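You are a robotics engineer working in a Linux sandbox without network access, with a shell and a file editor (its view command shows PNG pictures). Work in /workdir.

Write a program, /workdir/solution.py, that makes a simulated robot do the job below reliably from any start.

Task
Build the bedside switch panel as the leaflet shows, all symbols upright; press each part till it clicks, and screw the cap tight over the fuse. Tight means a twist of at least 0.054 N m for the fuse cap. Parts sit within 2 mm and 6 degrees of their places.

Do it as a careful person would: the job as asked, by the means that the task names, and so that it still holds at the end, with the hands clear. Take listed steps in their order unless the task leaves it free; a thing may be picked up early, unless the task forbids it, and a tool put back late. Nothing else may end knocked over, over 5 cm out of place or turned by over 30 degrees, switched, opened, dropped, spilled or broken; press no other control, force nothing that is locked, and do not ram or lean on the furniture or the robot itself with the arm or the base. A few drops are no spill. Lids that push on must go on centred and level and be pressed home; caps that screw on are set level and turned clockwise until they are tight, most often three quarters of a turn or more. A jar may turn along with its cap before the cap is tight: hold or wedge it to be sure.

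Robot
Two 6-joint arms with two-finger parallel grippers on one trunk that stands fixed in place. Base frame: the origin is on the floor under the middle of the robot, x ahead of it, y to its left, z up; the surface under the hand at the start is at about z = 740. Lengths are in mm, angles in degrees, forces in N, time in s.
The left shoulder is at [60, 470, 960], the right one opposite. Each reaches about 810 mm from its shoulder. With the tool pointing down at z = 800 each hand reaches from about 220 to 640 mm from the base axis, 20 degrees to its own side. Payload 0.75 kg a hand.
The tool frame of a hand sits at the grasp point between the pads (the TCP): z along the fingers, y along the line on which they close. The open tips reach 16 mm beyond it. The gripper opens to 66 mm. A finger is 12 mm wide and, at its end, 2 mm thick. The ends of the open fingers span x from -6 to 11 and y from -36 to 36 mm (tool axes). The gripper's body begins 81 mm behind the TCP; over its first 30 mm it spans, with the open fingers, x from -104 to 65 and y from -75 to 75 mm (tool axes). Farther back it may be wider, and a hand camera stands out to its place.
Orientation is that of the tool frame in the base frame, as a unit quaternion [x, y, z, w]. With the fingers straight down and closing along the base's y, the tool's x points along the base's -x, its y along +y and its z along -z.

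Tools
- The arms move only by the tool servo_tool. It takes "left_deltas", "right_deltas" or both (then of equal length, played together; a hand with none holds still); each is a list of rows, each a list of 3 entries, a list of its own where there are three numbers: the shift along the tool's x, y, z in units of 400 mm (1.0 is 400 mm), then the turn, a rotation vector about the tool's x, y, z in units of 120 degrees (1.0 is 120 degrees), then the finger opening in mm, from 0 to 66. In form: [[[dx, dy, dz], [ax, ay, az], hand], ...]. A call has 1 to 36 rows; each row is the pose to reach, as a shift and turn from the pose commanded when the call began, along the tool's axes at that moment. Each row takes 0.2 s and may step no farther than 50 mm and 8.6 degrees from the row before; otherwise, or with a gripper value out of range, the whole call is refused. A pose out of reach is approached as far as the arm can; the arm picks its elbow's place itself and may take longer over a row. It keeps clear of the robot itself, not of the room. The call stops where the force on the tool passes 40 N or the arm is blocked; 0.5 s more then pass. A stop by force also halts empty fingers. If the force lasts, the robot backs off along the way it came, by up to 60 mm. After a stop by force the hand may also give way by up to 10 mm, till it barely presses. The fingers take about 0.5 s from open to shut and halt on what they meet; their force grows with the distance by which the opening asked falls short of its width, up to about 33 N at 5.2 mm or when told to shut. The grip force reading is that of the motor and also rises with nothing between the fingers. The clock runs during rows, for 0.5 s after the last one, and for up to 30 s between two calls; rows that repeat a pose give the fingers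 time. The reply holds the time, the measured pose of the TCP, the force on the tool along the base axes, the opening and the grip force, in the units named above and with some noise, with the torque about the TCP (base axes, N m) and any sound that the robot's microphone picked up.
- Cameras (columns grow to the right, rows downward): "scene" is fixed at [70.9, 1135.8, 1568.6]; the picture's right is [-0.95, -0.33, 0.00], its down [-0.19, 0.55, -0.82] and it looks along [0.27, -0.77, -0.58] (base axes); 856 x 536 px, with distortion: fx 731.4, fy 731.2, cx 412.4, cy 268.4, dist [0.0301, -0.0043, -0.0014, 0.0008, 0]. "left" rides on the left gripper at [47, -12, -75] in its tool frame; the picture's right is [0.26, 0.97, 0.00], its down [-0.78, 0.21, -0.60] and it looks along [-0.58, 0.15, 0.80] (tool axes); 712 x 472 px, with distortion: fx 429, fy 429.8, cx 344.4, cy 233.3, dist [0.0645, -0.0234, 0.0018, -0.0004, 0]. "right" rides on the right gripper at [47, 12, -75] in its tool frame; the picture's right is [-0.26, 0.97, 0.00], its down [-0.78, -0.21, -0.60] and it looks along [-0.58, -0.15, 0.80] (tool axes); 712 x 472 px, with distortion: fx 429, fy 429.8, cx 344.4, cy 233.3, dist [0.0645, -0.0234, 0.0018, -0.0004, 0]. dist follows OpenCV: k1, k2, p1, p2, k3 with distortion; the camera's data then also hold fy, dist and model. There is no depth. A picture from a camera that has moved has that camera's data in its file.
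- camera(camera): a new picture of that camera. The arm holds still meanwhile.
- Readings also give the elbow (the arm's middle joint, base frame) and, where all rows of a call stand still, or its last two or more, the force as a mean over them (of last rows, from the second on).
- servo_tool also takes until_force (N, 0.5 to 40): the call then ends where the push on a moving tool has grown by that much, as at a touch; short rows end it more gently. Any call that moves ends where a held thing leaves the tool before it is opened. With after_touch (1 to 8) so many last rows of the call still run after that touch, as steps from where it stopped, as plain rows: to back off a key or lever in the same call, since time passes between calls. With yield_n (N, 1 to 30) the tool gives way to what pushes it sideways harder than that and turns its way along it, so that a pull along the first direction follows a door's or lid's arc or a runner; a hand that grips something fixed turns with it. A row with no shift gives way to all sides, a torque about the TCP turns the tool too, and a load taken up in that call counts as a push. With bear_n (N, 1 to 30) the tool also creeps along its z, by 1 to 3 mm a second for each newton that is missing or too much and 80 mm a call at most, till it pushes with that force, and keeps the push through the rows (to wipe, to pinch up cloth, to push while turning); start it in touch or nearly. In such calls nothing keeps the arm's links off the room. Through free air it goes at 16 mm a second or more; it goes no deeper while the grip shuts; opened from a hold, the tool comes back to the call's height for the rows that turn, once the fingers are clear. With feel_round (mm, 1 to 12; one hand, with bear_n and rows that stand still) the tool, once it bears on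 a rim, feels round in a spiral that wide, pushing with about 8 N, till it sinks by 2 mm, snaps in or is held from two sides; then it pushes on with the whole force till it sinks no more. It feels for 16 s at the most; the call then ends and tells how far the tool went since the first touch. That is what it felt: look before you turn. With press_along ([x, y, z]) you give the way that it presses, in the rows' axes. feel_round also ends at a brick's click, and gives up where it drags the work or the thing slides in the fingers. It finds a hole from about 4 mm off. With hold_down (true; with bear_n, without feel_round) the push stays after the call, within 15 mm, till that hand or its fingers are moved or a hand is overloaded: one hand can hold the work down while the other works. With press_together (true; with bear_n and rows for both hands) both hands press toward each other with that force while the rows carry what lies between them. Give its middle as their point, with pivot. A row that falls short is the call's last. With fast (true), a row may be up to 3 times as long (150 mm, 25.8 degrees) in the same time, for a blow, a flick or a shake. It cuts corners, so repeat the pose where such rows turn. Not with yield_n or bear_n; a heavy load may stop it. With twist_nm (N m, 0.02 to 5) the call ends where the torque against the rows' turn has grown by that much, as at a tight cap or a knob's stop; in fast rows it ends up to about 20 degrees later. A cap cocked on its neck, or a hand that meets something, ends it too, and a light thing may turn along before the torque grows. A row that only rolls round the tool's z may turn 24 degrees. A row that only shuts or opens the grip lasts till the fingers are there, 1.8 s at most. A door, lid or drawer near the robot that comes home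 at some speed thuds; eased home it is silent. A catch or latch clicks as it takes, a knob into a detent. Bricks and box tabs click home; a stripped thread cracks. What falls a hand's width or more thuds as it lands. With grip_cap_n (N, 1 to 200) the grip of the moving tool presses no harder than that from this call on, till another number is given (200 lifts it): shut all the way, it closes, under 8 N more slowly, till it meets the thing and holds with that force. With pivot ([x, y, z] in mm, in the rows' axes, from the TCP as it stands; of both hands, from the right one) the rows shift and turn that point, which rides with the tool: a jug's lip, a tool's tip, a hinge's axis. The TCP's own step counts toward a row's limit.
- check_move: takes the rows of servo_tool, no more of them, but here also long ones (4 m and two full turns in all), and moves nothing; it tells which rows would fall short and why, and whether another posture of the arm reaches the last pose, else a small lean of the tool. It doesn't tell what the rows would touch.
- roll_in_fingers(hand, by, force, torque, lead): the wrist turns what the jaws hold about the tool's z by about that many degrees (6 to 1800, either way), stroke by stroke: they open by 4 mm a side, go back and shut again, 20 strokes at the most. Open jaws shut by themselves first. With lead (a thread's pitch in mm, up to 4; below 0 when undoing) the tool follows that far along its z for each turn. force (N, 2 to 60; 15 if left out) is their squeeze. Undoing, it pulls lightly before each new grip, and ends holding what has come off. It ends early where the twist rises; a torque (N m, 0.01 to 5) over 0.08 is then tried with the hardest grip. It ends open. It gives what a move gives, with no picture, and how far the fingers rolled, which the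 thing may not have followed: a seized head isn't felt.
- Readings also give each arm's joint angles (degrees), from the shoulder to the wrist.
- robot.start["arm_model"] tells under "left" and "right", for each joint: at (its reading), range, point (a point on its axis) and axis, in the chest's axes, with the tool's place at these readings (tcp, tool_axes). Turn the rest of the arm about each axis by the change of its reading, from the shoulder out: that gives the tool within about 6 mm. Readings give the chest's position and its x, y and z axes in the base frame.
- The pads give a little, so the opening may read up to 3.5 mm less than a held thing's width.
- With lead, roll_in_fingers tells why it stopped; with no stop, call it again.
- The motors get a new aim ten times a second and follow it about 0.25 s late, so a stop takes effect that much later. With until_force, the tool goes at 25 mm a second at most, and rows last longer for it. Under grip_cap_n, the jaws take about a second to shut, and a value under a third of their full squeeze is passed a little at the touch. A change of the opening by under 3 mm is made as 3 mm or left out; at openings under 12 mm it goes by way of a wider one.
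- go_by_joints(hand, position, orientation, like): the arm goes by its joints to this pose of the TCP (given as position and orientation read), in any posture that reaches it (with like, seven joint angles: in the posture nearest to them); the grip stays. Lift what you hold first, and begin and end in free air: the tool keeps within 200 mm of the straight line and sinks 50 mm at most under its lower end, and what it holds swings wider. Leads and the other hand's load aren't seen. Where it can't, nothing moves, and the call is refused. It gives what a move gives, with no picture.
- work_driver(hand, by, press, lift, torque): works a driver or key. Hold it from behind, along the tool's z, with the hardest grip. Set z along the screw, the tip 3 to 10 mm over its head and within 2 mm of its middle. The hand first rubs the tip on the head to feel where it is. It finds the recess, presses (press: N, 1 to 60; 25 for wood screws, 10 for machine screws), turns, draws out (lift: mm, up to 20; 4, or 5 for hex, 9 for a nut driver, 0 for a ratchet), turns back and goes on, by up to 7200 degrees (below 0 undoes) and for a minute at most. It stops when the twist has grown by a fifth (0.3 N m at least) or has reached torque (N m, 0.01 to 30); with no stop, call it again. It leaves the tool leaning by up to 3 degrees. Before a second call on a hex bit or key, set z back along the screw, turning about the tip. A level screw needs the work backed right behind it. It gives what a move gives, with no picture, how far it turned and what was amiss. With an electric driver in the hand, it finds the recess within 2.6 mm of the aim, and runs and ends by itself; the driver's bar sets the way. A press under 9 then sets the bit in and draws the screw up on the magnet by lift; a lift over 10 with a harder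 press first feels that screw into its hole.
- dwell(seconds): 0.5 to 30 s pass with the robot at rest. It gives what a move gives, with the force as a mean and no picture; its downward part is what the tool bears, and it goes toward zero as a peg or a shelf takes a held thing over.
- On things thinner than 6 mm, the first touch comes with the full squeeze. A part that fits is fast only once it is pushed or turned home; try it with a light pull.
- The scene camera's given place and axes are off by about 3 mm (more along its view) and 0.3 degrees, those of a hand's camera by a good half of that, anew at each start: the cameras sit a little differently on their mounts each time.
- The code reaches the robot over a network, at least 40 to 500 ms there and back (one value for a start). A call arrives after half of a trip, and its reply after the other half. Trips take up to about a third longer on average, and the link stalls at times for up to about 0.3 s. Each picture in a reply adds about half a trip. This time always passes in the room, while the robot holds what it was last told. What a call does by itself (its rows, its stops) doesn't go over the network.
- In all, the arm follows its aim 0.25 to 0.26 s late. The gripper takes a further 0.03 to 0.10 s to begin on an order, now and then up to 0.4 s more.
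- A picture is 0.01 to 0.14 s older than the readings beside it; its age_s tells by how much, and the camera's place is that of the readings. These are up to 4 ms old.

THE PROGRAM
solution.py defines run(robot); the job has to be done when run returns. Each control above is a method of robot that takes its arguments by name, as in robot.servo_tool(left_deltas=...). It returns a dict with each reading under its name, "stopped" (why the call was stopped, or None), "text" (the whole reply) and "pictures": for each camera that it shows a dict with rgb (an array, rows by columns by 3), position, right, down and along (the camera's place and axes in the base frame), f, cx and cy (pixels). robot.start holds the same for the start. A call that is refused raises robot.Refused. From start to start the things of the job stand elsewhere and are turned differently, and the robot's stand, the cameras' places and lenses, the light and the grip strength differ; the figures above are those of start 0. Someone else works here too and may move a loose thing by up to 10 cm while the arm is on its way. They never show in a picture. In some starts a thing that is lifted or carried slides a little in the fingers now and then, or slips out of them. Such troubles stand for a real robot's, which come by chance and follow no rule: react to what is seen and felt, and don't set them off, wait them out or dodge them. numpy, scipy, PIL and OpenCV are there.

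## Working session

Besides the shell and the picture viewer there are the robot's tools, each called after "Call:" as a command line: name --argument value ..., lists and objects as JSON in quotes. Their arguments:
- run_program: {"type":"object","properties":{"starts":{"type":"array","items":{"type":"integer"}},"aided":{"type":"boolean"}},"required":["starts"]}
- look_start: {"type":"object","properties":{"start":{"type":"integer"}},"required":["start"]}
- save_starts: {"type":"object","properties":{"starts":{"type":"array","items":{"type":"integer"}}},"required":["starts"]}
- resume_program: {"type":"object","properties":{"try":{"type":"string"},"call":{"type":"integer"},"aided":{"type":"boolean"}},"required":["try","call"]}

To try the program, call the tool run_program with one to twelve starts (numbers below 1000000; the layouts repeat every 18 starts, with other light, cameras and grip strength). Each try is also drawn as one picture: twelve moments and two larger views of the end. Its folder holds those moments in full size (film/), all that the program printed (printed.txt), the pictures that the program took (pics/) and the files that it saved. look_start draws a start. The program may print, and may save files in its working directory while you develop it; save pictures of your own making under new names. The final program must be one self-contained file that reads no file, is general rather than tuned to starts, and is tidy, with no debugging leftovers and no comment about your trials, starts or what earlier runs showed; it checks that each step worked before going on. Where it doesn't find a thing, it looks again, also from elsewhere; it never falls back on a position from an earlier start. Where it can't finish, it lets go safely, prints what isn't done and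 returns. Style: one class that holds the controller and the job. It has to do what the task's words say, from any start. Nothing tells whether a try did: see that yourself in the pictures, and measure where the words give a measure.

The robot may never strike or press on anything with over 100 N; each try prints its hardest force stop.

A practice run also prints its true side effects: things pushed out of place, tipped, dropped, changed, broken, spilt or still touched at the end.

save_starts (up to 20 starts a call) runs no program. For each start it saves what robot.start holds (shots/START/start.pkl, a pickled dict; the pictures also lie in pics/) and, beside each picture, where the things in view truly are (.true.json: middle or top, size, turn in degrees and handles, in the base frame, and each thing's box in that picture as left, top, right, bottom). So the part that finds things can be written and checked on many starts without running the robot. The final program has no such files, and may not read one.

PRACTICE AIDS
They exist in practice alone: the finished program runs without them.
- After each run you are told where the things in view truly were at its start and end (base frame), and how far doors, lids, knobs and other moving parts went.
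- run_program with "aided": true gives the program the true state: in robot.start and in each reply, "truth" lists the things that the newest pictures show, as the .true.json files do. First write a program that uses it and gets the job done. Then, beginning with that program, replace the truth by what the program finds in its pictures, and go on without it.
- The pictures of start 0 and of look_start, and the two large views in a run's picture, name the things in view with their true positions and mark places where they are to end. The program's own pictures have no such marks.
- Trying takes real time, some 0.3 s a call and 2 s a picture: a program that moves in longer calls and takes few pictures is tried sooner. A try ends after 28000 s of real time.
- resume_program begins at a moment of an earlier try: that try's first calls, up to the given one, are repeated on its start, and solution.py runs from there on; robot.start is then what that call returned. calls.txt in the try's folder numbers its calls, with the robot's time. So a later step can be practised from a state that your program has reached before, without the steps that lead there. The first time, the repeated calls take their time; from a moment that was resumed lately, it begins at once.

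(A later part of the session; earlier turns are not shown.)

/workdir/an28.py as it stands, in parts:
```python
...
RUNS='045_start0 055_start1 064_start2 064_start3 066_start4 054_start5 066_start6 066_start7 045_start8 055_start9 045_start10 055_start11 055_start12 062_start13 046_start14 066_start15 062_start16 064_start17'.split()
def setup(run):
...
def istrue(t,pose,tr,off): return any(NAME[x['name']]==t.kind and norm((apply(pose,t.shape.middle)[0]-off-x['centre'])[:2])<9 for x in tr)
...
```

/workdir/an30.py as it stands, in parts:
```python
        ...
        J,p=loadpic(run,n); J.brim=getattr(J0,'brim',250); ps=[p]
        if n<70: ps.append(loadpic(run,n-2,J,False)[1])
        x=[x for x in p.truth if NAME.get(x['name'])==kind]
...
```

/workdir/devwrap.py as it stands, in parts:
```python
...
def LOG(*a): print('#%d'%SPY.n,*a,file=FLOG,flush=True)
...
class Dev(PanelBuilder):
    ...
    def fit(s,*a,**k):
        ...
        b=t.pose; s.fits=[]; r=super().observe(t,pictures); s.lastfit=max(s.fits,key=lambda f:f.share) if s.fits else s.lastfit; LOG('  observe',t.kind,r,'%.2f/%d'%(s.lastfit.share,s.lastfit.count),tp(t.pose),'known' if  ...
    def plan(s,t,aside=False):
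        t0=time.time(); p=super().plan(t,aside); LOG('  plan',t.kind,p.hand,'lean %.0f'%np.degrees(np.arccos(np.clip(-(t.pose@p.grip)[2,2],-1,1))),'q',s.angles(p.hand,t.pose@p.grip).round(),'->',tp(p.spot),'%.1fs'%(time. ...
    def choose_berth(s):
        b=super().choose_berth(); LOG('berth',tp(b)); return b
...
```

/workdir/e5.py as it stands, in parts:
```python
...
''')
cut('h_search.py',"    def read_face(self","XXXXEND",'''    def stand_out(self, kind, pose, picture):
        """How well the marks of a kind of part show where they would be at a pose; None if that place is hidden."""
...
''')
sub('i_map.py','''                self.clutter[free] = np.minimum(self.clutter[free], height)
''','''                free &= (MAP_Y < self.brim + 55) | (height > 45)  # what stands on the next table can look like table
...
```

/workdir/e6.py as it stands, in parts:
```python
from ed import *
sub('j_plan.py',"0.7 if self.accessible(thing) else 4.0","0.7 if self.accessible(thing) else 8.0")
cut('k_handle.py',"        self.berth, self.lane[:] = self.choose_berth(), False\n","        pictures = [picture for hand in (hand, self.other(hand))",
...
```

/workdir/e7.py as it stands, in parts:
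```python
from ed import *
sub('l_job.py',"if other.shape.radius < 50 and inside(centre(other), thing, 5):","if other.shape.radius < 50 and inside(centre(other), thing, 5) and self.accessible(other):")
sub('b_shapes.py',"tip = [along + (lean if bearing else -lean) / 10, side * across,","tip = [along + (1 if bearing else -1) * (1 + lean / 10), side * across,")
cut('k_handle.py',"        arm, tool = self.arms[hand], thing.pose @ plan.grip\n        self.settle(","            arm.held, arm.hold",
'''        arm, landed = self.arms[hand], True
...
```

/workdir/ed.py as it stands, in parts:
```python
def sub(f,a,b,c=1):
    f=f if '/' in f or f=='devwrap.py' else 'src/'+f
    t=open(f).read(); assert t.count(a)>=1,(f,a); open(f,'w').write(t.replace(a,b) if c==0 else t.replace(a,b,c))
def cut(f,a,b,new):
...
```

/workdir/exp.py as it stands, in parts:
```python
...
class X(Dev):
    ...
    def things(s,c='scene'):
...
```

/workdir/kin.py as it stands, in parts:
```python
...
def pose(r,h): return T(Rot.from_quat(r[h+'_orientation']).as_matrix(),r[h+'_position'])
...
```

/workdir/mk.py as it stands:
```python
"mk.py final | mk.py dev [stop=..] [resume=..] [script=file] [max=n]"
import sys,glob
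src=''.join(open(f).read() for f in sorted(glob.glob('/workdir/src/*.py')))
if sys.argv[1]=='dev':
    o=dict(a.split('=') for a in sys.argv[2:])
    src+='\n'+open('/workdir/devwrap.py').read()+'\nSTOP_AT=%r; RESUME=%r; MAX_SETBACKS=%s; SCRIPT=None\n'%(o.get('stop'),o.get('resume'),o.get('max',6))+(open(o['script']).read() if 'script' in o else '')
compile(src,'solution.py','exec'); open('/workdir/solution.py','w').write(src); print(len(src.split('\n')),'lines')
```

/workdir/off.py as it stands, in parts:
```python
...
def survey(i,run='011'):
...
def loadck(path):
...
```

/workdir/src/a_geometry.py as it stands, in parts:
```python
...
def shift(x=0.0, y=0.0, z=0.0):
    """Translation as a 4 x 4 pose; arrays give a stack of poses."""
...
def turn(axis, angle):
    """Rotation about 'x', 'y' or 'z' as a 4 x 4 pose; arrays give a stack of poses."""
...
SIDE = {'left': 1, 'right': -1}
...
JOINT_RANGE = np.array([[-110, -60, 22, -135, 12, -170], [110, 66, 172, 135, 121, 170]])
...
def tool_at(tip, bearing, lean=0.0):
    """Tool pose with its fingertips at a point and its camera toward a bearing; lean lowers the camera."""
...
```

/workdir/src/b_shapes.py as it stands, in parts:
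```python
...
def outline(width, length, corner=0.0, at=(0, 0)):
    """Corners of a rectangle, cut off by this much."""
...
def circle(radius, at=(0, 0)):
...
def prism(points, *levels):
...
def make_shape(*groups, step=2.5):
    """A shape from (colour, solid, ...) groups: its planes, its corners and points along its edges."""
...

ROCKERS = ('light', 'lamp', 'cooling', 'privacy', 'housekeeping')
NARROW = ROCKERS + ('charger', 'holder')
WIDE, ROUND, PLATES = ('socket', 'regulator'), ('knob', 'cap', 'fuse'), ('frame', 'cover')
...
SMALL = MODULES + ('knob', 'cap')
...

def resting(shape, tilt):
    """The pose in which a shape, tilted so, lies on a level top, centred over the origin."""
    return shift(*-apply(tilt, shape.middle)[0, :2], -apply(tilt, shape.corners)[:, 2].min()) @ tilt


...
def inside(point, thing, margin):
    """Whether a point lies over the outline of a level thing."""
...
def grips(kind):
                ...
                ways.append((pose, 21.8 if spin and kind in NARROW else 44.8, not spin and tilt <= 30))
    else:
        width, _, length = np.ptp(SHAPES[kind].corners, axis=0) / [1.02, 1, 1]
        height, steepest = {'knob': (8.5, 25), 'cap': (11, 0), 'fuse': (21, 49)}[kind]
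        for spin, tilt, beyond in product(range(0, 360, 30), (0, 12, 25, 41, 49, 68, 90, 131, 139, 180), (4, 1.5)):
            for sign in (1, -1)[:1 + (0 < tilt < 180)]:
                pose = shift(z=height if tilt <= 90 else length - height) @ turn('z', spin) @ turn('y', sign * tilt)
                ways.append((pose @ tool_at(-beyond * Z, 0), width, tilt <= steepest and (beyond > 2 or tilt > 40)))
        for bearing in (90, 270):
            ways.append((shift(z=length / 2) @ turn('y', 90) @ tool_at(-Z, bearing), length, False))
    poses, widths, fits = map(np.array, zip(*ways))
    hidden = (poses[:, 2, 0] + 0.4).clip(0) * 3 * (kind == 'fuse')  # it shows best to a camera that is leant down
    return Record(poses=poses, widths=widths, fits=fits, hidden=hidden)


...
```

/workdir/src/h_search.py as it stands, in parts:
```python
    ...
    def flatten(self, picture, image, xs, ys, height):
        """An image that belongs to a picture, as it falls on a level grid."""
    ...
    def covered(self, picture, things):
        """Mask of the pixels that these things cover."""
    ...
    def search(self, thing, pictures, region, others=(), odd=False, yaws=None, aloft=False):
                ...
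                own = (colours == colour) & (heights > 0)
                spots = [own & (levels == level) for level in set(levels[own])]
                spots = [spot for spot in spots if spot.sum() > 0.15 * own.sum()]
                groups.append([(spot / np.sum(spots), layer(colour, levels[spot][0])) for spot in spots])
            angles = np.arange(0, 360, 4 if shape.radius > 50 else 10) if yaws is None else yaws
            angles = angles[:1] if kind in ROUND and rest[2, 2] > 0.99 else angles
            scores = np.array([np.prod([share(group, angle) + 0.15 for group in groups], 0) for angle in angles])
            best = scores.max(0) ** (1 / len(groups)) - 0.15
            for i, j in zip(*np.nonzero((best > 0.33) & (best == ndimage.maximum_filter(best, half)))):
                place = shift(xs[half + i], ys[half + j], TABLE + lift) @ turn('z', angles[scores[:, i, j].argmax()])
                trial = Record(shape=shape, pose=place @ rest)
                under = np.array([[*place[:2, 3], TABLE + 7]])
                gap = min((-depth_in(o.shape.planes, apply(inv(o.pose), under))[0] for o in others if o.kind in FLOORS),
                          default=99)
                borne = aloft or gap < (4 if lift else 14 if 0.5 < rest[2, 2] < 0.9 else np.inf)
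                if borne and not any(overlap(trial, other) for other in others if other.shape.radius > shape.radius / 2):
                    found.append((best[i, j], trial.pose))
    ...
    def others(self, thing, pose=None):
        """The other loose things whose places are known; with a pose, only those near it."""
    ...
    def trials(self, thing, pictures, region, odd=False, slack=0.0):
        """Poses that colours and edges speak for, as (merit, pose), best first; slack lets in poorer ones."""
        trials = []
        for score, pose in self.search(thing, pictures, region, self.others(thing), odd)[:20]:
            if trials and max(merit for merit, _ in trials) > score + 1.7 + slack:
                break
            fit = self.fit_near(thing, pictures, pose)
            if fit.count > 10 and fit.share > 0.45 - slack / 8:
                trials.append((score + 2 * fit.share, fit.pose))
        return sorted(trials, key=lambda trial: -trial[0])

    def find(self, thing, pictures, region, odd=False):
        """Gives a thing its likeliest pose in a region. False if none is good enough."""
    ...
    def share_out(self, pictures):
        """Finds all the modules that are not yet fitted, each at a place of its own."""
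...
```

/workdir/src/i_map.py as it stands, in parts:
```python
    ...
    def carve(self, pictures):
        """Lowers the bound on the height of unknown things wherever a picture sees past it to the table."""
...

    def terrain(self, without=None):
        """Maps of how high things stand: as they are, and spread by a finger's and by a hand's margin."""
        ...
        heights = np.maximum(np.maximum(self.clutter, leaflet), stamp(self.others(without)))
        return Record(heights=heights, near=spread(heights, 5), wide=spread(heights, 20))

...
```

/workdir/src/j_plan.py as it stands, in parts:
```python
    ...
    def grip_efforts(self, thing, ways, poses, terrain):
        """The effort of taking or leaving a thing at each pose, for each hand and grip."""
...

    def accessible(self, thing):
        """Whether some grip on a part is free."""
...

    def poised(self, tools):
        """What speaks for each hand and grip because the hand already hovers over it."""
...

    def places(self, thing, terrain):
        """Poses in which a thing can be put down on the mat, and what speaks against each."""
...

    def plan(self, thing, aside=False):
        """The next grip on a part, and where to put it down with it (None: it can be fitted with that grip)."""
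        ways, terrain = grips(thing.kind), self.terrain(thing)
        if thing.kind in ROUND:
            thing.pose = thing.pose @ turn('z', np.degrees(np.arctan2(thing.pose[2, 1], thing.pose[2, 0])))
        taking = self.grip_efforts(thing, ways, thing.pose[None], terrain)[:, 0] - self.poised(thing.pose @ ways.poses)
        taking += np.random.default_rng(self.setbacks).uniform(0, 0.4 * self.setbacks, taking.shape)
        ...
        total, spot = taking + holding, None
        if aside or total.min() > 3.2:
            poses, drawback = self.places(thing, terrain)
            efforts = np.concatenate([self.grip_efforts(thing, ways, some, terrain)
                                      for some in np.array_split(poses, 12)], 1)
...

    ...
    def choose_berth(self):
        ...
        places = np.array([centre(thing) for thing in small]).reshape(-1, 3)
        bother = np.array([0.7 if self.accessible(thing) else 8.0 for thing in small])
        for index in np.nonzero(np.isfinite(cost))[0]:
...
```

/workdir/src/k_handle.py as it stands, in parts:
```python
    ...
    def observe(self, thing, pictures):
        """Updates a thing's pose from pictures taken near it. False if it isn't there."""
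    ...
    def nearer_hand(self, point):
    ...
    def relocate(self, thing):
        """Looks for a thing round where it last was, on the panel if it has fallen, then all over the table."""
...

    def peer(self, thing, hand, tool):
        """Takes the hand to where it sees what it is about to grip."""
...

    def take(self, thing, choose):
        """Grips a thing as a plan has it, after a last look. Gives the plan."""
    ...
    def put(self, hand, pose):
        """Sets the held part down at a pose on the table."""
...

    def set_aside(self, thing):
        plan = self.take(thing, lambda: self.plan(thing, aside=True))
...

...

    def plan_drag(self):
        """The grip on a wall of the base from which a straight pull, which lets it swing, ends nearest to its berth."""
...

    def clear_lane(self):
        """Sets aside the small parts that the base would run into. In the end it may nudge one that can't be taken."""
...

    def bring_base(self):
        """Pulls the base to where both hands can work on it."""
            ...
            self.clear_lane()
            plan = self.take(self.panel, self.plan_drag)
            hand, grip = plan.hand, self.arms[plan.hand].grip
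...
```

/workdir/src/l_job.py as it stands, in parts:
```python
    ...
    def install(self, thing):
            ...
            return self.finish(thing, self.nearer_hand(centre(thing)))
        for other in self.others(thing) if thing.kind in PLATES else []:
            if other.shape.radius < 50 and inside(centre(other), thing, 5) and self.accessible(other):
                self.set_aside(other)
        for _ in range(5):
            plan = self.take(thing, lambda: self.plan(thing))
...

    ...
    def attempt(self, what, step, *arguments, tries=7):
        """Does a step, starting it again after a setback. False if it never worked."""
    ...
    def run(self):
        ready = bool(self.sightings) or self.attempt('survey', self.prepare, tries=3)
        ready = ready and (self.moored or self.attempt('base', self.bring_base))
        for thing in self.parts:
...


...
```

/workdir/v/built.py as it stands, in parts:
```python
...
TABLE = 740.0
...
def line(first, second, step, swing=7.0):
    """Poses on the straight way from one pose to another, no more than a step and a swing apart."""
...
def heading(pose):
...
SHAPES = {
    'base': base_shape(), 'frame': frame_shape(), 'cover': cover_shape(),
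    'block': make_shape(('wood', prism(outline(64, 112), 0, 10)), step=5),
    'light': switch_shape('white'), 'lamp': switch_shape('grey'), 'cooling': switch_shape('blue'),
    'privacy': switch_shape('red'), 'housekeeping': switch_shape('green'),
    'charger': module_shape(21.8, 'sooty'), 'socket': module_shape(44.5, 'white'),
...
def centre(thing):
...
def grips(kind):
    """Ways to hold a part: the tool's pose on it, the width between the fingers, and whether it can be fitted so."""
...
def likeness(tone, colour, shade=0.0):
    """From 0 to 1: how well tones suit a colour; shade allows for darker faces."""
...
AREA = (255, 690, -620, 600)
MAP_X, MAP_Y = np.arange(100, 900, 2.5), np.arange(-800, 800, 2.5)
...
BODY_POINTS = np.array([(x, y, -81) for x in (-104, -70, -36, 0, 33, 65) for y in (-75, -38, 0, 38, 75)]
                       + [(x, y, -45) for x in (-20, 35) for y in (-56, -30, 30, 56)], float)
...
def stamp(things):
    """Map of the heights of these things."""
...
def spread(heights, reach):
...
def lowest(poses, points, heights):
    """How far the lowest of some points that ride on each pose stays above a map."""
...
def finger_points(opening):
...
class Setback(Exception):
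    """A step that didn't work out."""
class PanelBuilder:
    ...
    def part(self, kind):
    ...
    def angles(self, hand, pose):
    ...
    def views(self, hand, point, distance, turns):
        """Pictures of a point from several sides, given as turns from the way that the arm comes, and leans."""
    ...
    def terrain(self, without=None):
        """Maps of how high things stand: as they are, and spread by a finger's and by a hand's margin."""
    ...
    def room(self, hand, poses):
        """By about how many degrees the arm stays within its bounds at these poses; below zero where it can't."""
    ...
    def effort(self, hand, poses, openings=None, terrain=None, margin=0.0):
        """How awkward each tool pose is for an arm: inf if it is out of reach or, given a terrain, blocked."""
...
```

```bash
cd /workdir && sed -i 's/if n<70: ps.append(loadpic(run,n-2,J,False)\[1\])/if n<70: ps.append(loadpic(run,nums[nums.index(n)-1],J,False)[1])/' an30.py; export OMP_NUM_THREADS=1; (python3 an30.py 0 > v/a0.txt 2>&1 &) ; timeout 560 python3 an30.py 1 > v/a1.txt 2>&1; sleep 15; tail -n 2 v/a0.txt v/a1.txt; python3 an31.py
```

```text
==> v/a0.txt <==
046_start14
062_start16

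==> v/a1.txt <==
066_start15
064_start17
cap 36 
 T ['7#67cap 0.89 0.42/158', '15#67cap 0.86 0.47/157', '4#654cap 0.71 0.76/60', '4#67cap 0.88 0.61/144', '4#652cap 0.89 0.61/79', '2#67cap 0.96 0.56/154', '17#746cap 0.93 0.64/77', '11#68cap 0.96 0.61/156'] 
 Ts ['4#654cap 0.71 0.76/60', '15#67cap 0.86 0.47/157', '4#67cap 0.88 0.61/144', '15#757cap 0.88 0.79/80', '4#652cap 0.89 0.61/79'] 
 F ['4#652cap 0.67 0.29/78', '12#69cap 0.64 0.29/125', '6#765cap 0.76 0.16/78', '12#67cap 0.67 0.22/77', '4#654cap 0.55 0.39/61', '4#654cap 0.56 0.34/79', '6#765cap 0.64 0.24/79', '15#67cap 0.56 0.32/78'] 
 W [(-0.1, -0.2, ('066_start7', 67, 'cap')), (-0.11, -0.12, ('055_start9', 134, 'cap')), (-0.22, -0.43, ('066_start4', 652, 'cap')), (-0.22, -0.39, ('066_start15', 67, 'cap')), (-0.22, -0.47, ('066_start4', 67, 'cap'))]
knob 37 
 T ['16#800kno 0.76 0.31/92', '3#63kno 0.81 0.29/170', '17#893kno 0.52 0.73/90', '6#675kno 0.72 0.59/92', '5#911kno 0.75 0.62/92', '2#63kno 0.72 0.70/170', '4#890kno 0.88 0.54/87', '17#63kno 0.71 0.73/173'] 
 Ts ['17#893kno 0.52 0.73/90', '17#63kno 0.71 0.73/173', '2#63kno 0.72 0.70/170', '6#675kno 0.72 0.59/92', '5#911kno 0.75 0.62/92'] 
 F ['8#567kno 0.96 0.52/74', '3#629kno 0.82 0.42/88', '1#62kno 0.60 0.42/149', '12#63kno 0.72 0.29/93', '15#63kno 0.76 0.21/166', '1#117kno 0.65 0.38/66', '1#62kno 0.62 0.42/66', '1#62kno 0.62 0.36/148'] 
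 W [(0.03, 0.08, ('064_start3', 63, 'knob')), (-0.03, -0.11, ('062_start16', 800, 'knob')), (-0.22, -0.41, ('054_start5', 911, 'knob')), (-0.24, -0.45, ('064_start3', 870, 'knob')), (-0.25, -0.47, ('066_start4', 890, 'knob'))]
light 139 
 T ['2#481soc 0.00 0.00/0', '13#97lig 0.00 0.00/0', '17#154coo 0.00 0.00/0', '15#196cha 0.69 0.21/116', '2#154cha 0.78 0.29/114', '1#103hou 0.69 0.54/167', '11#71coo 0.84 0.47/133', '8#73coo 0.68 0.64/130'] 
 Ts ['2#481soc 0.00 0.00/0', '13#97lig 0.00 0.00/0', '17#154coo 0.00 0.00/0', '8#408soc 0.62 0.77/116', '10#402soc 0.64 0.96/118'] 
 F ['2#481soc 0.74 0.50/113', '4#128cha 0.85 0.37/105', '0#392cha 0.86 0.36/102', '10#428cha 0.86 0.34/102', '13#437cha 0.82 0.32/95', '11#186lig 0.66 0.46/168', '9#82cha 0.86 0.25/101', '15#96hou 0.67 0.37/147'] 
 W [(0.11, 0.16, ('066_start15', 196, 'charger')), (-0.01, -0.02, ('064_start2', 154, 'charger')), (-0.36, -0.67, ('064_start17', 524, 'charger')), (-0.4, -0.77, ('066_start7', 75, 'charger')), (-0.46, -0.86, ('062_start16', 418, 'charger'))]
```

```bash
cd /workdir && cat > an32.py <<'E'
from off import *
J=loadck('066_start15/ck_751.pkl')
for t in J.things[1:]: t.shape=SHAPES[t.kind]
for kind in ('cap','knob'):
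    t=J.part(kind); t.pose = t.pose @ turn('z', np.degrees(np.arctan2(t.pose[2, 1], t.pose[2, 0]))); print(kind,centre(t),t.pose[:3,2])
    ways=grips(kind); terr=J.terrain(t); tools=t.pose@ways.poses; level=abs(tools[:,2,1])<.2
    for hand in SIDE:
        e=J.effort(hand,tools); r=J.room(hand,tools); lean=np.degrees(np.arccos(-tools[:,2,2]))
        ok=level&(lean<50)
        print(hand,'level',ok.sum(),'reach',(np.isfinite(e)&ok).sum())
        for k in np.nonzero(ok)[0][np.argsort(-r[ok])][:6]:
            print('   lean %.0f room %.1f %.1f'%(lean[k],r[k],J.room(hand,shift(z=50)@tools[k])),J.angles(hand,tools[k]).round(),'body %.0f'%lowest(tools[k],BODY_POINTS,terr.wide),'fing %.1f'%lowest(tools[k],finger_points(ways.widths[k]+15),terr.heights))
print(JOINT_RANGE)
for y in (0,-50,-100,-150,-200,-300):
    print(y,[ (l,max([x for x in range(480,760,5) if np.isfinite(J.effort('right',tool_at([x,y,744],np.degrees(np.arctan2(-470-y,60-x))+np.array([0,180]),np.array([l,-l])))).any()],default=0)) for l in (0,12,25,35,45)])
E
python3 an32.py; sed -n '/^def inverse/,/^def /p;/^def body_gap/,/^def /p' src/a_geometry.py
```

```text
cap [543.03 -83.85 748.77] [-0.29  0.96 -0.  ]
left level 26 reach 0
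   lean 49 room -6.5 -0.1 [ 43.  72.  38.  42.  32. 121.] body -78 fing 3.3
   lean 49 room -6.5 -0.1 [ 43.  72.  38.  42.  32. -59.] body -49 fing 2.5
   lean 49 room -7.4 -0.9 [ 43.  73.  36.  42.  33. -58.] body -51 fing 0.9
   lean 49 room -7.4 -0.9 [ 43.  73.  36.  42.  33. 122.] body -80 fing 1.6
   lean 22 room -99.0 -99.0 [47. nan nan nan nan nan] body -15 fing 2.8
   lean 22 room -99.0 -99.0 [47. nan nan nan nan nan] body -13 fing 5.1
right level 26 reach 0
   lean 41 room -3.9 1.8 [25. 70. 39. 46. 72. 82.] body 13 fing 3.7
   lean 41 room -3.9 1.8 [ 25.  70.  39.  46.  72. -98.] body 31 fing 3.0
   lean 41 room -4.3 1.5 [25. 70. 38. 46. 72. 82.] body 11 fing 1.8
   lean 41 room -4.3 1.5 [ 25.  70.  38.  46.  72. -98.] body 29 fing 1.2
   lean 49 room -5.9 0.5 [  23.   72.   39.   54.   74. -104.] body 21 fing 2.5
   lean 49 room -5.9 0.5 [23. 72. 39. 54. 74. 76.] body -7 fing 3.3
knob [555.01 -10.78 747.5 ] [-0. -0.  1.]
left level 216 reach 12
   lean 41 room 6.8 11.7 [ 43.  59.  61.  16.  19. -22.] body -33 fing 2.8
   lean 41 room 6.8 8.9 [ 43.  59.  61.  16.  19. 158.] body -59 fing 3.4
   lean 41 room 6.3 8.8 [ 43.  60.  61.  16.  19. 158.] body -61 fing 1.5
   lean 41 room 6.3 11.8 [ 43.  60.  61.  16.  19. -22.] body -35 fing 0.9
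   lean 49 room 5.5 11.6 [ 52.  61.  63. -65.  24.  83.] body -57 fing 2.2
   lean 49 room 5.5 11.6 [ 52.  61.  63. -65.  24. -97.] body -79 fing 3.0
right level 216 reach 16
   lean 41 room 7.0 11.7 [ 43.  58.  64. -10.  19.  14.] body -35 fing 0.9
   lean 41 room 6.8 11.5 [ 43.  58.  65. -10.  19.  14.] body -33 fing 2.8
   lean 49 room 5.8 12.0 [35. 60. 64. 68. 29. 92.] body -71 fing 3.0
   lean 49 room 5.8 12.0 [ 35.  60.  64.  68.  29. -88.] body -42 fing 2.2
   lean 49 room 5.3 11.5 [ 35.  61.  63.  67.  29. -87.] body -47 fing 0.6
   lean 49 room 5.3 11.5 [35. 61. 63. 67. 29. 93.] body -72 fing 1.3
[[-110  -60   22 -135   12 -170]
 [ 110   66  172  135  121  170]]
0 [(0, 0), (12, 0), (25, 530), (35, 565), (45, 590)]
-50 [(0, 0), (12, 520), (25, 575), (35, 605), (45, 630)]
-100 [(0, 505), (12, 560), (25, 610), (35, 640), (45, 660)]
-150 [(0, 540), (12, 595), (25, 640), (35, 670), (45, 690)]
-200 [(0, 570), (12, 620), (25, 665), (35, 695), (45, 710)]
-300 [(0, 610), (12, 660), (25, 700), (35, 725), (45, 745)]
def inverse(hand, pose):
    """Joint angles for a tool pose (elbow up, wrist bent down); NaN where it is too far."""
    s = -SIDE[hand]
    wrist = pose[..., :3, 3] - WRIST * pose[..., :3, 2] - shoulder(hand)
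    span, upper, crank = norm(wrist, axis=-1), norm(UPPER_ARM), np.arctan2(UPPER_ARM[0], UPPER_ARM[2])
    with np.errstate(invalid='ignore'):
        lift = np.arccos((upper ** 2 + span ** 2 - FOREARM ** 2) / (2 * upper * span))
        bend = np.arccos((upper ** 2 + FOREARM ** 2 - span ** 2) / (2 * upper * FOREARM))
    q1 = np.degrees(np.arctan2(wrist[..., 1], wrist[..., 0]))
    q2 = 90 - np.degrees(np.arcsin(wrist[..., 2] / span) + lift + crank)
    q3 = 180 - np.degrees(bend - crank)
    rest = turn('y', 90 - q2 - q3) @ turn('z', -q1) @ pose @ turn('y', -90)
    q4 = np.degrees(np.arctan2(rest[..., 1, 0], -rest[..., 2, 0]))
    q5 = np.degrees(np.arccos(np.clip(rest[..., 0, 0], -1, 1)))
    q6 = np.degrees(np.arctan2(rest[..., 0, 1], rest[..., 0, 2]))
    return np.stack([s * q1, q2, q3, s * q4, q5, s * q6], -1)


def body_gap(hand, poses):
def body_gap(hand, poses):
    """How far the hand, taken as a few balls, stays off the robot's stand and the column of its own arm."""
    x, y, z = np.moveaxis(apply(poses, HAND_BALLS[:, :3]), -1, 0)
    stand = np.hypot((x - 157).clip(0), (z - 815).clip(0))
    column = np.hypot((np.hypot(x - 60, y - 470 * SIDE[hand]) - 78).clip(0), (z - 891).clip(0))
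    return (np.minimum(stand, column) - HAND_BALLS[:, 3]).min(-1)


def levers(hand, q):
```

```bash
cd /workdir && sed -n 72,120p src/c_optics.py; sed -n 1,25p src/a_geometry.py
```

```text
SURVEY = [(340, 0), (570, 10), (590, 180), (340, 130), (340, 260), (590, 350), (340, 390), (340, 520), (580, 510)]
PANEL_VIEWS = [(270, -70, -10), (200, -20, 10), (200, 25, -25), (240, 70, -10)]  # distance, turn, lean
FINGER_POINTS = np.array([(x, y, z) for z, xs, ys in ((16, (-6, 0.5, 7), (0, 3)), (6, (-8, 1, 11), (0, 6)),
                                                      (-6, (-11, 2, 15), (0, 9)), (-22, (-14, 2, 19), (0, 14)))
                          for x in xs for y in ys], float)
BODY_POINTS = np.array([(x, y, -81) for x in (-104, -70, -36, 0, 33, 65) for y in (-75, -38, 0, 38, 75)]
                       + [(x, y, -45) for x in (-20, 35) for y in (-56, -30, 30, 56)], float)


def cells(points):
    """Indices of points in a map of the work area."""
    return tuple(np.clip(np.round((points[..., k] - axis[0]) / 2.5).astype(int), 0, len(axis) - 1)
                 for k, axis in enumerate((MAP_X, MAP_Y)))


def stamp(things):
    """Map of the heights of these things."""
    heights = np.zeros((len(MAP_X), len(MAP_Y)), np.float32)
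    solids = [apply(thing.pose, solid) for thing in things for _, solid in thing.shape.solids]
    for corners in sorted(solids, key=lambda corners: corners[:, 2].max()):
        cv2.fillConvexPoly(heights, cv2.convexHull(np.int32(cells(corners)[::-1]).T.copy()), corners[:, 2].max() - TABLE)
    return heights


def spread(heights, reach):
    size = 2 * round(reach / 2.5) + 1
    return cv2.dilate(heights, cv2.getStructuringElement(cv2.MORPH_ELLIPSE, (size, size)))


def lowest(poses, points, heights):
    """How far the lowest of some points that ride on each pose stays above a map."""
    places = apply(poses, points)
    return (places[..., 2] - TABLE - heights[cells(places)]).min(-1)


def finger_points(opening):
    points = FINGER_POINTS + opening / 2 * Y
    return np.vstack([points, points * [1, -1, 1]])


def foot_points(shape):
    """Points all over the box round a shape."""
    return np.array(list(product(*(np.linspace(low, high, int((high - low) / 20) + 2)
                                   for low, high in zip(shape.corners.min(0), shape.corners.max(0))))))


class Setback(Exception):
    """A step that didn't work out."""

"""Builds the bedside switch panel with two arms and their hand cameras."""
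import re
from functools import cache
from itertools import product
from types import SimpleNamespace as Record

import cv2
import numpy as np
from numpy.linalg import inv, norm
from scipy import ndimage
from scipy.optimize import least_squares, linear_sum_assignment
from scipy.spatial import ConvexHull
from scipy.spatial.transform import Rotation

# ---------------------------------------------------------------- geometry (mm, degrees, N)

TABLE = 740.0
X, Y, Z = np.eye(3)


def shift(x=0.0, y=0.0, z=0.0):
    """Translation as a 4 x 4 pose; arrays give a stack of poses."""
    offset = np.stack(np.broadcast_arrays(x, y, z), -1)
    pose = np.tile(np.eye(4), offset.shape[:-1] + (1, 1))
    pose[..., :3, 3] = offset
```

```bash
cd /workdir && cat > e8.py <<'E'
from ed import *
# grips end to end, leant
sub('b_shapes.py','''        for bearing in (90, 270):
            ways.append((shift(z=length / 2) @ turn('y', 90) @ tool_at(-Z, bearing), length, False))
''','''        for bearing, lean in product((90, 270), (0, -20, 20, -32, 32, -44, 44)):
            ways.append((shift(z=length / 2) @ turn('y', 90) @ tool_at(-Z, bearing, lean), length, False))
''')
sub('b_shapes.py','''
ROCKERS = (''','''BULK = make_shape(('cream', prism(outline(206, 156), 0, 75)), step=50)  # the room that the built panel takes
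HALO = make_shape(('cream', prism(circle(60), 0, 2)), step=50)  # the room that is kept free round a part

ROCKERS = (''')
sub('b_shapes.py','''def resting(shape, tilt):''','''def facing_up(thing):
    """A thing's pose; a round one's spun so that its x points up if it lies."""
    return thing.pose @ turn('z', np.degrees(np.arctan2(thing.pose[2, 1], thing.pose[2, 0])) * (thing.kind in ROUND))


def resting(shape, tilt):''')
cut('i_map.py','    def terrain(self, without=None):','        return Record(heights','''    def terrain(self, without=None, among=None):
        """Maps of how high things stand: as they are, and spread by a finger's and by a hand's margin.
        Of the known things they hold all but one, or those given."""
        leaflet = np.float32(np.clip(2.5 * (MAP_X - 750), 0, 300))[:, None]
        heights = np.maximum(np.maximum(self.clutter, leaflet), stamp(self.others(without) if among is None else among))
''')
sub('i_map.py','''    def terrain(self, without''','''    def strays(self, hand):
        """Looks whether something lies in the base's lane that is not known to be there."""
        seen, free = np.zeros((2, *self.lane.shape))
        for picture in self.views(hand, self.berth[:3, 3], 340, ((-40, -10), (40, -10))):
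            mask = picture.mask * (1 - cv2.dilate(self.covered(picture, self.others(None)), np.ones((21, 21))))
            seen += self.flatten(picture, mask, MAP_X, MAP_Y, 0)
            free += self.flatten(picture, mask * (likeness(picture.tone, 'mat', 1) > 0.2), MAP_X, MAP_Y, 0)
        odd = (seen > 0.9) & (free < 0.3) & self.lane & (self.mat.mean(1) > 0.3)[:, None]
        return ndimage.binary_erosion(odd, np.ones((5, 5))).any()

    def terrain(self, without''')
cut('j_plan.py','    def accessible(self, thing):','    def poised(','''    def accessible(self, thing, among=None):
        """Whether some grip on a part is free, with all other things about or just these."""
        terrain = self.terrain(thing, among)
        return np.isfinite(self.grip_efforts(thing, grips(thing.kind), facing_up(thing)[None], terrain)).any()

    def fixtures(self):
        """The things that are never set aside."""
        return [thing for thing in self.others(None) if thing.kind not in SMALL + PLATES]

    def hindrance(self, thing):
        """A part that keeps the fingers from another and can itself be taken, if there is one."""
        among = self.fixtures()
        near = [other for other in self.others(thing) if other.kind in SMALL + PLATES]
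        near.sort(key=lambda other: (other.kind in SMALL, -norm(centre(other) - centre(thing))))
        for other in near if self.accessible(thing, [t for t in among if t is not thing]) else []:
            if self.accessible(thing, [t for t in (*among, other) if t is not thing]):
                among.append(other)
            elif self.accessible(other):
                return other
        return None

''')
sub('j_plan.py','''    def plan(self, thing, aside=False):
        """The next grip on a part, and where to put it down with it (None: it can be fitted with that grip)."""
        ways, terrain = grips(thing.kind), self.terrain(thing)
        if thing.kind in ROUND:
            thing.pose = thing.pose @ turn('z', np.degrees(np.arctan2(thing.pose[2, 1], thing.pose[2, 0])))
''','''    def plan(self, thing, aside=()):
        """The next grip on a part, and where to put it down with it (None: it can be fitted with that grip).
        aside: room that the part has to make, as things."""
        ways, terrain, thing.pose = grips(thing.kind), self.terrain(thing), facing_up(thing)
''')
sub('j_plan.py','''            poses, drawback = self.places(thing, terrain)
''','''            terrain = self.terrain(among=[*self.others(thing), *aside])
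            poses, drawback = self.places(thing, terrain)
''')
sub('j_plan.py',"0.7 if self.accessible(thing) else 8.0","0.7 if self.accessible(thing, self.fixtures()) else 8.0")
cut('k_handle.py','    def set_aside(self, thing):','    def plan_drag(','''    def set_aside(self, thing, spared):
        """Puts a part elsewhere on the table, away from where a thing is and the panel is to be."""
        room = [Record(shape=HALO, pose=shift(*centre(spared)[:2], TABLE))]
        room += [] if self.berth is None else [Record(shape=BULK, pose=self.berth)]
        self.unload(thing)
        plan = self.take(thing, lambda: self.plan(thing, room))
        self.put(plan.hand, plan.spot)

    def unload(self, thing):
        """Sets aside what lies on a plate or in its windows."""
        for other in self.others(thing) if thing.kind in PLATES else []:
            if other.kind in SMALL + ROUND and inside(centre(other), thing, 5) and self.accessible(other):
                self.set_aside(other, thing)

    def make_room(self, thing):
        """Looks more closely round a part for which no grip is free, and if need be sets a neighbour aside."""
        pictures = self.views(self.nearer_hand(centre(thing)), centre(thing), 220, ((-60, -10), (0, 10), (60, -10)))
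        if not pictures or not self.observe(thing, pictures):
            self.relocate(thing)
        self.carve(pictures)
        neighbour = self.hindrance(thing)
        if neighbour:
            self.set_aside(neighbour, thing)

''')
cut('k_handle.py','    def clear_lane(self):','    def bring_base(','''    def in_lane(self, plan):
        """Marks the lane of a pull and gives the small parts in it."""
        poses = *plan.spot[::2], *line(plan.spot[-1], self.berth, 15, 5)
        lane = spread(stamp([Record(shape=self.panel.shape, pose=pose) for pose in poses]), 12) > 0
        self.lane |= lane
        return [thing for thing in self.others(None) if thing.kind in SMALL and lane[stamp([thing]) > 0].any()]

    def clear_lane(self):
        """Sets aside the small parts that the base would run into or put out of reach."""
        bulk, doubts = [Record(shape=BULK, pose=self.berth)], 2
        for _ in 2 * self.parts:
            plan = self.plan_drag()
            due = self.in_lane(plan) + [t for t in self.others(None) if t.kind in SMALL and not self.accessible(t, bulk)]
            due.sort(key=lambda thing: -abs(centre(thing)[1]))
            moves = [(thing, self.panel) for thing in due if self.accessible(thing)] \\
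                or [(other, thing) for thing in due if self.setbacks < 6 and (other := self.hindrance(thing))]
            if moves:
                self.set_aside(*moves[0])
            elif doubts and self.strays(plan.hand):
                doubts -= 1
                self.take_stock(self.survey(plan.hand) + self.survey(self.other(plan.hand)))
            else:
                break

    def plan_free_drag(self):
        """A pull with nothing in its lane; only in the end one that nudges a part which cannot be taken."""
        plan = self.plan_drag()
        for thing in self.in_lane(plan):
            self.blocked = None if self.accessible(thing) else thing
            if self.setbacks < 4 or not self.blocked:
                raise Setback(f'the {thing.kind} lies in its way')
        self.blocked = None
        return plan

''')
sub('k_handle.py',"plan = self.take(self.panel, self.plan_drag)","plan = self.take(self.panel, self.plan_free_drag)")
sub('k_handle.py','''    def peer(self, thing''','''    def take_stock(self, pictures):
        """Finds all the things anew in pictures of the whole table."""
        for thing in self.things:
            if thing.kind in SMALL:
                thing.pose, thing.known, thing.checked = None, False, False
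        for thing in (self.panel, self.part('frame'), self.part('cover')):
            if not self.observe(thing, pictures):
                self.relocate(thing)
        self.find(self.part('fuse'), pictures, AREA)
        self.share_out(pictures)
        for kind in ('knob', 'cap'):
            self.find(self.part(kind), pictures, AREA)
        self.carve(pictures)

    def peer(self, thing''')
sub('l_job.py','''        for other in self.others(thing) if thing.kind in PLATES else []:
            if other.shape.radius < 50 and inside(centre(other), thing, 5) and self.accessible(other):
                self.set_aside(other)
''','''        self.unload(thing)
''')
sub('l_job.py',"self.attempt('base', self.bring_base))","self.attempt('base', self.bring_base, tries=12))")
# merits
sub('h_search.py',"(best > 0.33) & (best ==","(best > (0.55 if kind == 'cap' else 0.33)) & (best ==")
sub('h_search.py',"max(merit for merit, _ in trials) > score + 1.7 + slack","max(merit for merit, _ in trials) > 2 * score + 1.7 + slack")
sub('h_search.py','''            if fit.count > 10 and fit.share > 0.45 - slack / 8:
                trials.append((score + 2 * fit.share, fit.pose))''','''            if fit.count > 10 and fit.share > min(0.45 - slack / 8, 1.2 - score):
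                trials.append((2 * score + 2 * fit.share * fit.count / (fit.count + 30), fit.pose))''')
sub('devwrap.py',"def plan(s,t,aside=False):","def plan(s,t,aside=()):")
sub('devwrap.py',"    def choose_berth(s):","""    def strays(s,hand):
        r=super().strays(hand); LOG('  strays',r); return r
    def hindrance(s,t):
        r=super().hindrance(t); LOG('  hindrance of',t.kind,r and r.kind); return r
    def choose_berth(s):""")
E
python3 e8.py && grep -n "set_aside\|aside" src/*.py | cut -c1-150; cat > an33.py <<'E'
from off import *
import time
for ck in ('066_start15/ck_67.pkl','066_start7/ck_72.pkl','066_start4/ck_67.pkl','064_start17/ck_67.pkl'):
    J=loadck(ck)
    for t in J.things[1:]: t.shape=SHAPES[t.kind]
    t0=time.time(); J.berth=J.choose_berth(); t1=time.time(); print(ck,J.berth[:2,3],heading(J.berth),'%.1f'%(t1-t0))
    bulk=[Record(shape=BULK,pose=J.berth)]
    lane=J.in_lane(J.plan_drag()); cut=[t for t in J.others(None) if t.kind in SMALL and not J.accessible(t,bulk)]
    print(' lane',[t.kind for t in lane],'cut',[t.kind for t in cut],'%.1f'%(time.time()-t1))
    for t in lane+cut:
        if not J.accessible(t): h=J.hindrance(t); print('  ',t.kind,'hindered by',h and h.kind)
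E
python3 an33.py
```

```text
src/j_plan.py:30:        """The things that are never set aside."""
src/j_plan.py:71:    def plan(self, thing, aside=()):
src/j_plan.py:73:        aside: room that the part has to make, as things."""
src/j_plan.py:79:        if aside or total.min() > 3.2:
src/j_plan.py:80:            terrain = self.terrain(among=[*self.others(thing), *aside])
src/j_plan.py:87:            if len(poses) and (aside or (taking + onward.min(1)).min() < total.min()):
src/j_plan.py:89:        if not np.isfinite(total.min()) or aside and spot is None:
src/k_handle.py:133:        for aside in (0, -3, 3)[:3 if thing.kind in PLATES else 1]:  # a finger may land on a thin bar
src/k_handle.py:134:            tool = thing.pose @ plan.grip @ shift(x=aside)
src/k_handle.py:210:    def set_aside(self, thing, spared):
src/k_handle.py:219:        """Sets aside what lies on a plate or in its windows."""
src/k_handle.py:222:                self.set_aside(other, thing)
src/k_handle.py:225:        """Looks more closely round a part for which no grip is free, and if need be sets a neighbour aside."""
src/k_handle.py:232:            self.set_aside(neighbour, thing)
src/k_handle.py:261:        """Sets aside the small parts that the base would run into or put out of reach."""
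src/k_handle.py:270:                self.set_aside(*moves[0])
src/l_job.py:14:        """Looks at the panel from aside, past a held part that hides it in a picture, and comes back."""
src/l_job.py:54:        for near, aside in AIMS[:None if arm.held.kind in ROUND else 8]:
src/l_job.py:59:            aim = shift(*(near * inward + aside * np.cross(Z, inward))) @ tool
src/l_job.py:129:            aside, sunk = norm(off[:, :2], axis=1), off[:, 2].max() < 3.5
src/l_job.py:130:            if sunk and aside.max() < 2:
src/l_job.py:132:            if aside.max() > 15:
src/l_job.py:134:            k = np.argmax(aside + [0.7, 0, 0])
066_start15/ck_67.pkl [380.  60.] -90.0 4.3
 lane ['light', 'regulator', 'socket', 'housekeeping', 'holder', 'knob'] cut ['light', 'cooling', 'regulator', 'housekeeping', 'holder', 'cap', 'knob'] 0.4
   knob hindered by cover
   cap hindered by cover
   knob hindered by cover
066_start7/ck_72.pkl [395. -45.] -89.99999999999999 3.6
 lane ['socket', 'charger', 'privacy', 'housekeeping'] cut ['socket', 'privacy', 'housekeeping'] 0.3
066_start4/ck_67.pkl [350.   0.] -89.99999999999999 2.9
 lane ['light', 'lamp', 'charger', 'privacy', 'housekeeping'] cut ['light', 'lamp', 'charger', 'privacy', 'housekeeping', 'holder'] 0.3
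   holder hindered by None
064_start17/ck_67.pkl [380. 135.] -90.00000000000001 2.9
 lane ['light', 'lamp', 'cooling', 'regulator', 'socket', 'privacy'] cut ['light', 'light', 'lamp', 'cooling', 'regulator', 'charger', 'privacy'] 0.3
   cooling hindered by regulator
   light hindered by None
   cooling hindered by regulator
   charger hindered by None
```

```bash
cd /workdir && cat > an34.py <<'E'
from an28 import *
for run in RUNS[int(sys.argv[1])::2]:
    J,ps,tr,off=setup(run); far=[p for p in ps if p.n<=59]; J.fits=[]
    t0=time.time(); J.take_stock(far)
    bad=[t.kind for t in J.parts if t.kind in SMALL and (t.pose is None or not istrue(t,t.pose,tr,off))]
    near=[p for p in ps if p.n>59]; r=[]
    for kind,pp in (('knob',near[:2]),('cap',near[2:4])):
        t=J.part(kind); t.checked=False; r.append((J.observe(t,pp),istrue(t,t.pose,tr,off)))
    print(run,bad,r,'%.0f'%(time.time()-t0),flush=True)
E
export OMP_NUM_THREADS=1; (python3 an34.py 0 > v/a0.txt 2>&1 &) ; timeout 560 python3 an34.py 1 > v/a1.txt 2>&1; sleep 15; cat v/a0.txt v/a1.txt
```

```text
045_start0 [] [(False, True), (False, True)] 52
064_start2 [] [(True, True), (True, True)] 61
066_start4 [] [(True, True), (True, True)] 59
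066_start6 [] [(True, True), (True, True)] 55
045_start8 [] [(False, True), (False, True)] 55
045_start10 [] [(False, True), (False, True)] 72
055_start12 [] [(True, True), (True, True)] 74
046_start14 [] [(False, True), (False, True)] 74
055_start1 [] [(True, True), (True, True)] 62
064_start3 [] [(True, True), (True, True)] 64
054_start5 [] [(False, True), (False, True)] 53
066_start7 [] [(True, True), (True, True)] 55
055_start9 [] [(True, True), (True, True)] 63
055_start11 [] [(True, True), (True, True)] 59
062_start13 [] [(True, True), (True, True)] 78
066_start15 [] [(True, True), (True, True)] 70
```

```bash
cd /workdir && pkill -f an34.py; python3 mk.py dev max=12
```

```text
2146 lines
```

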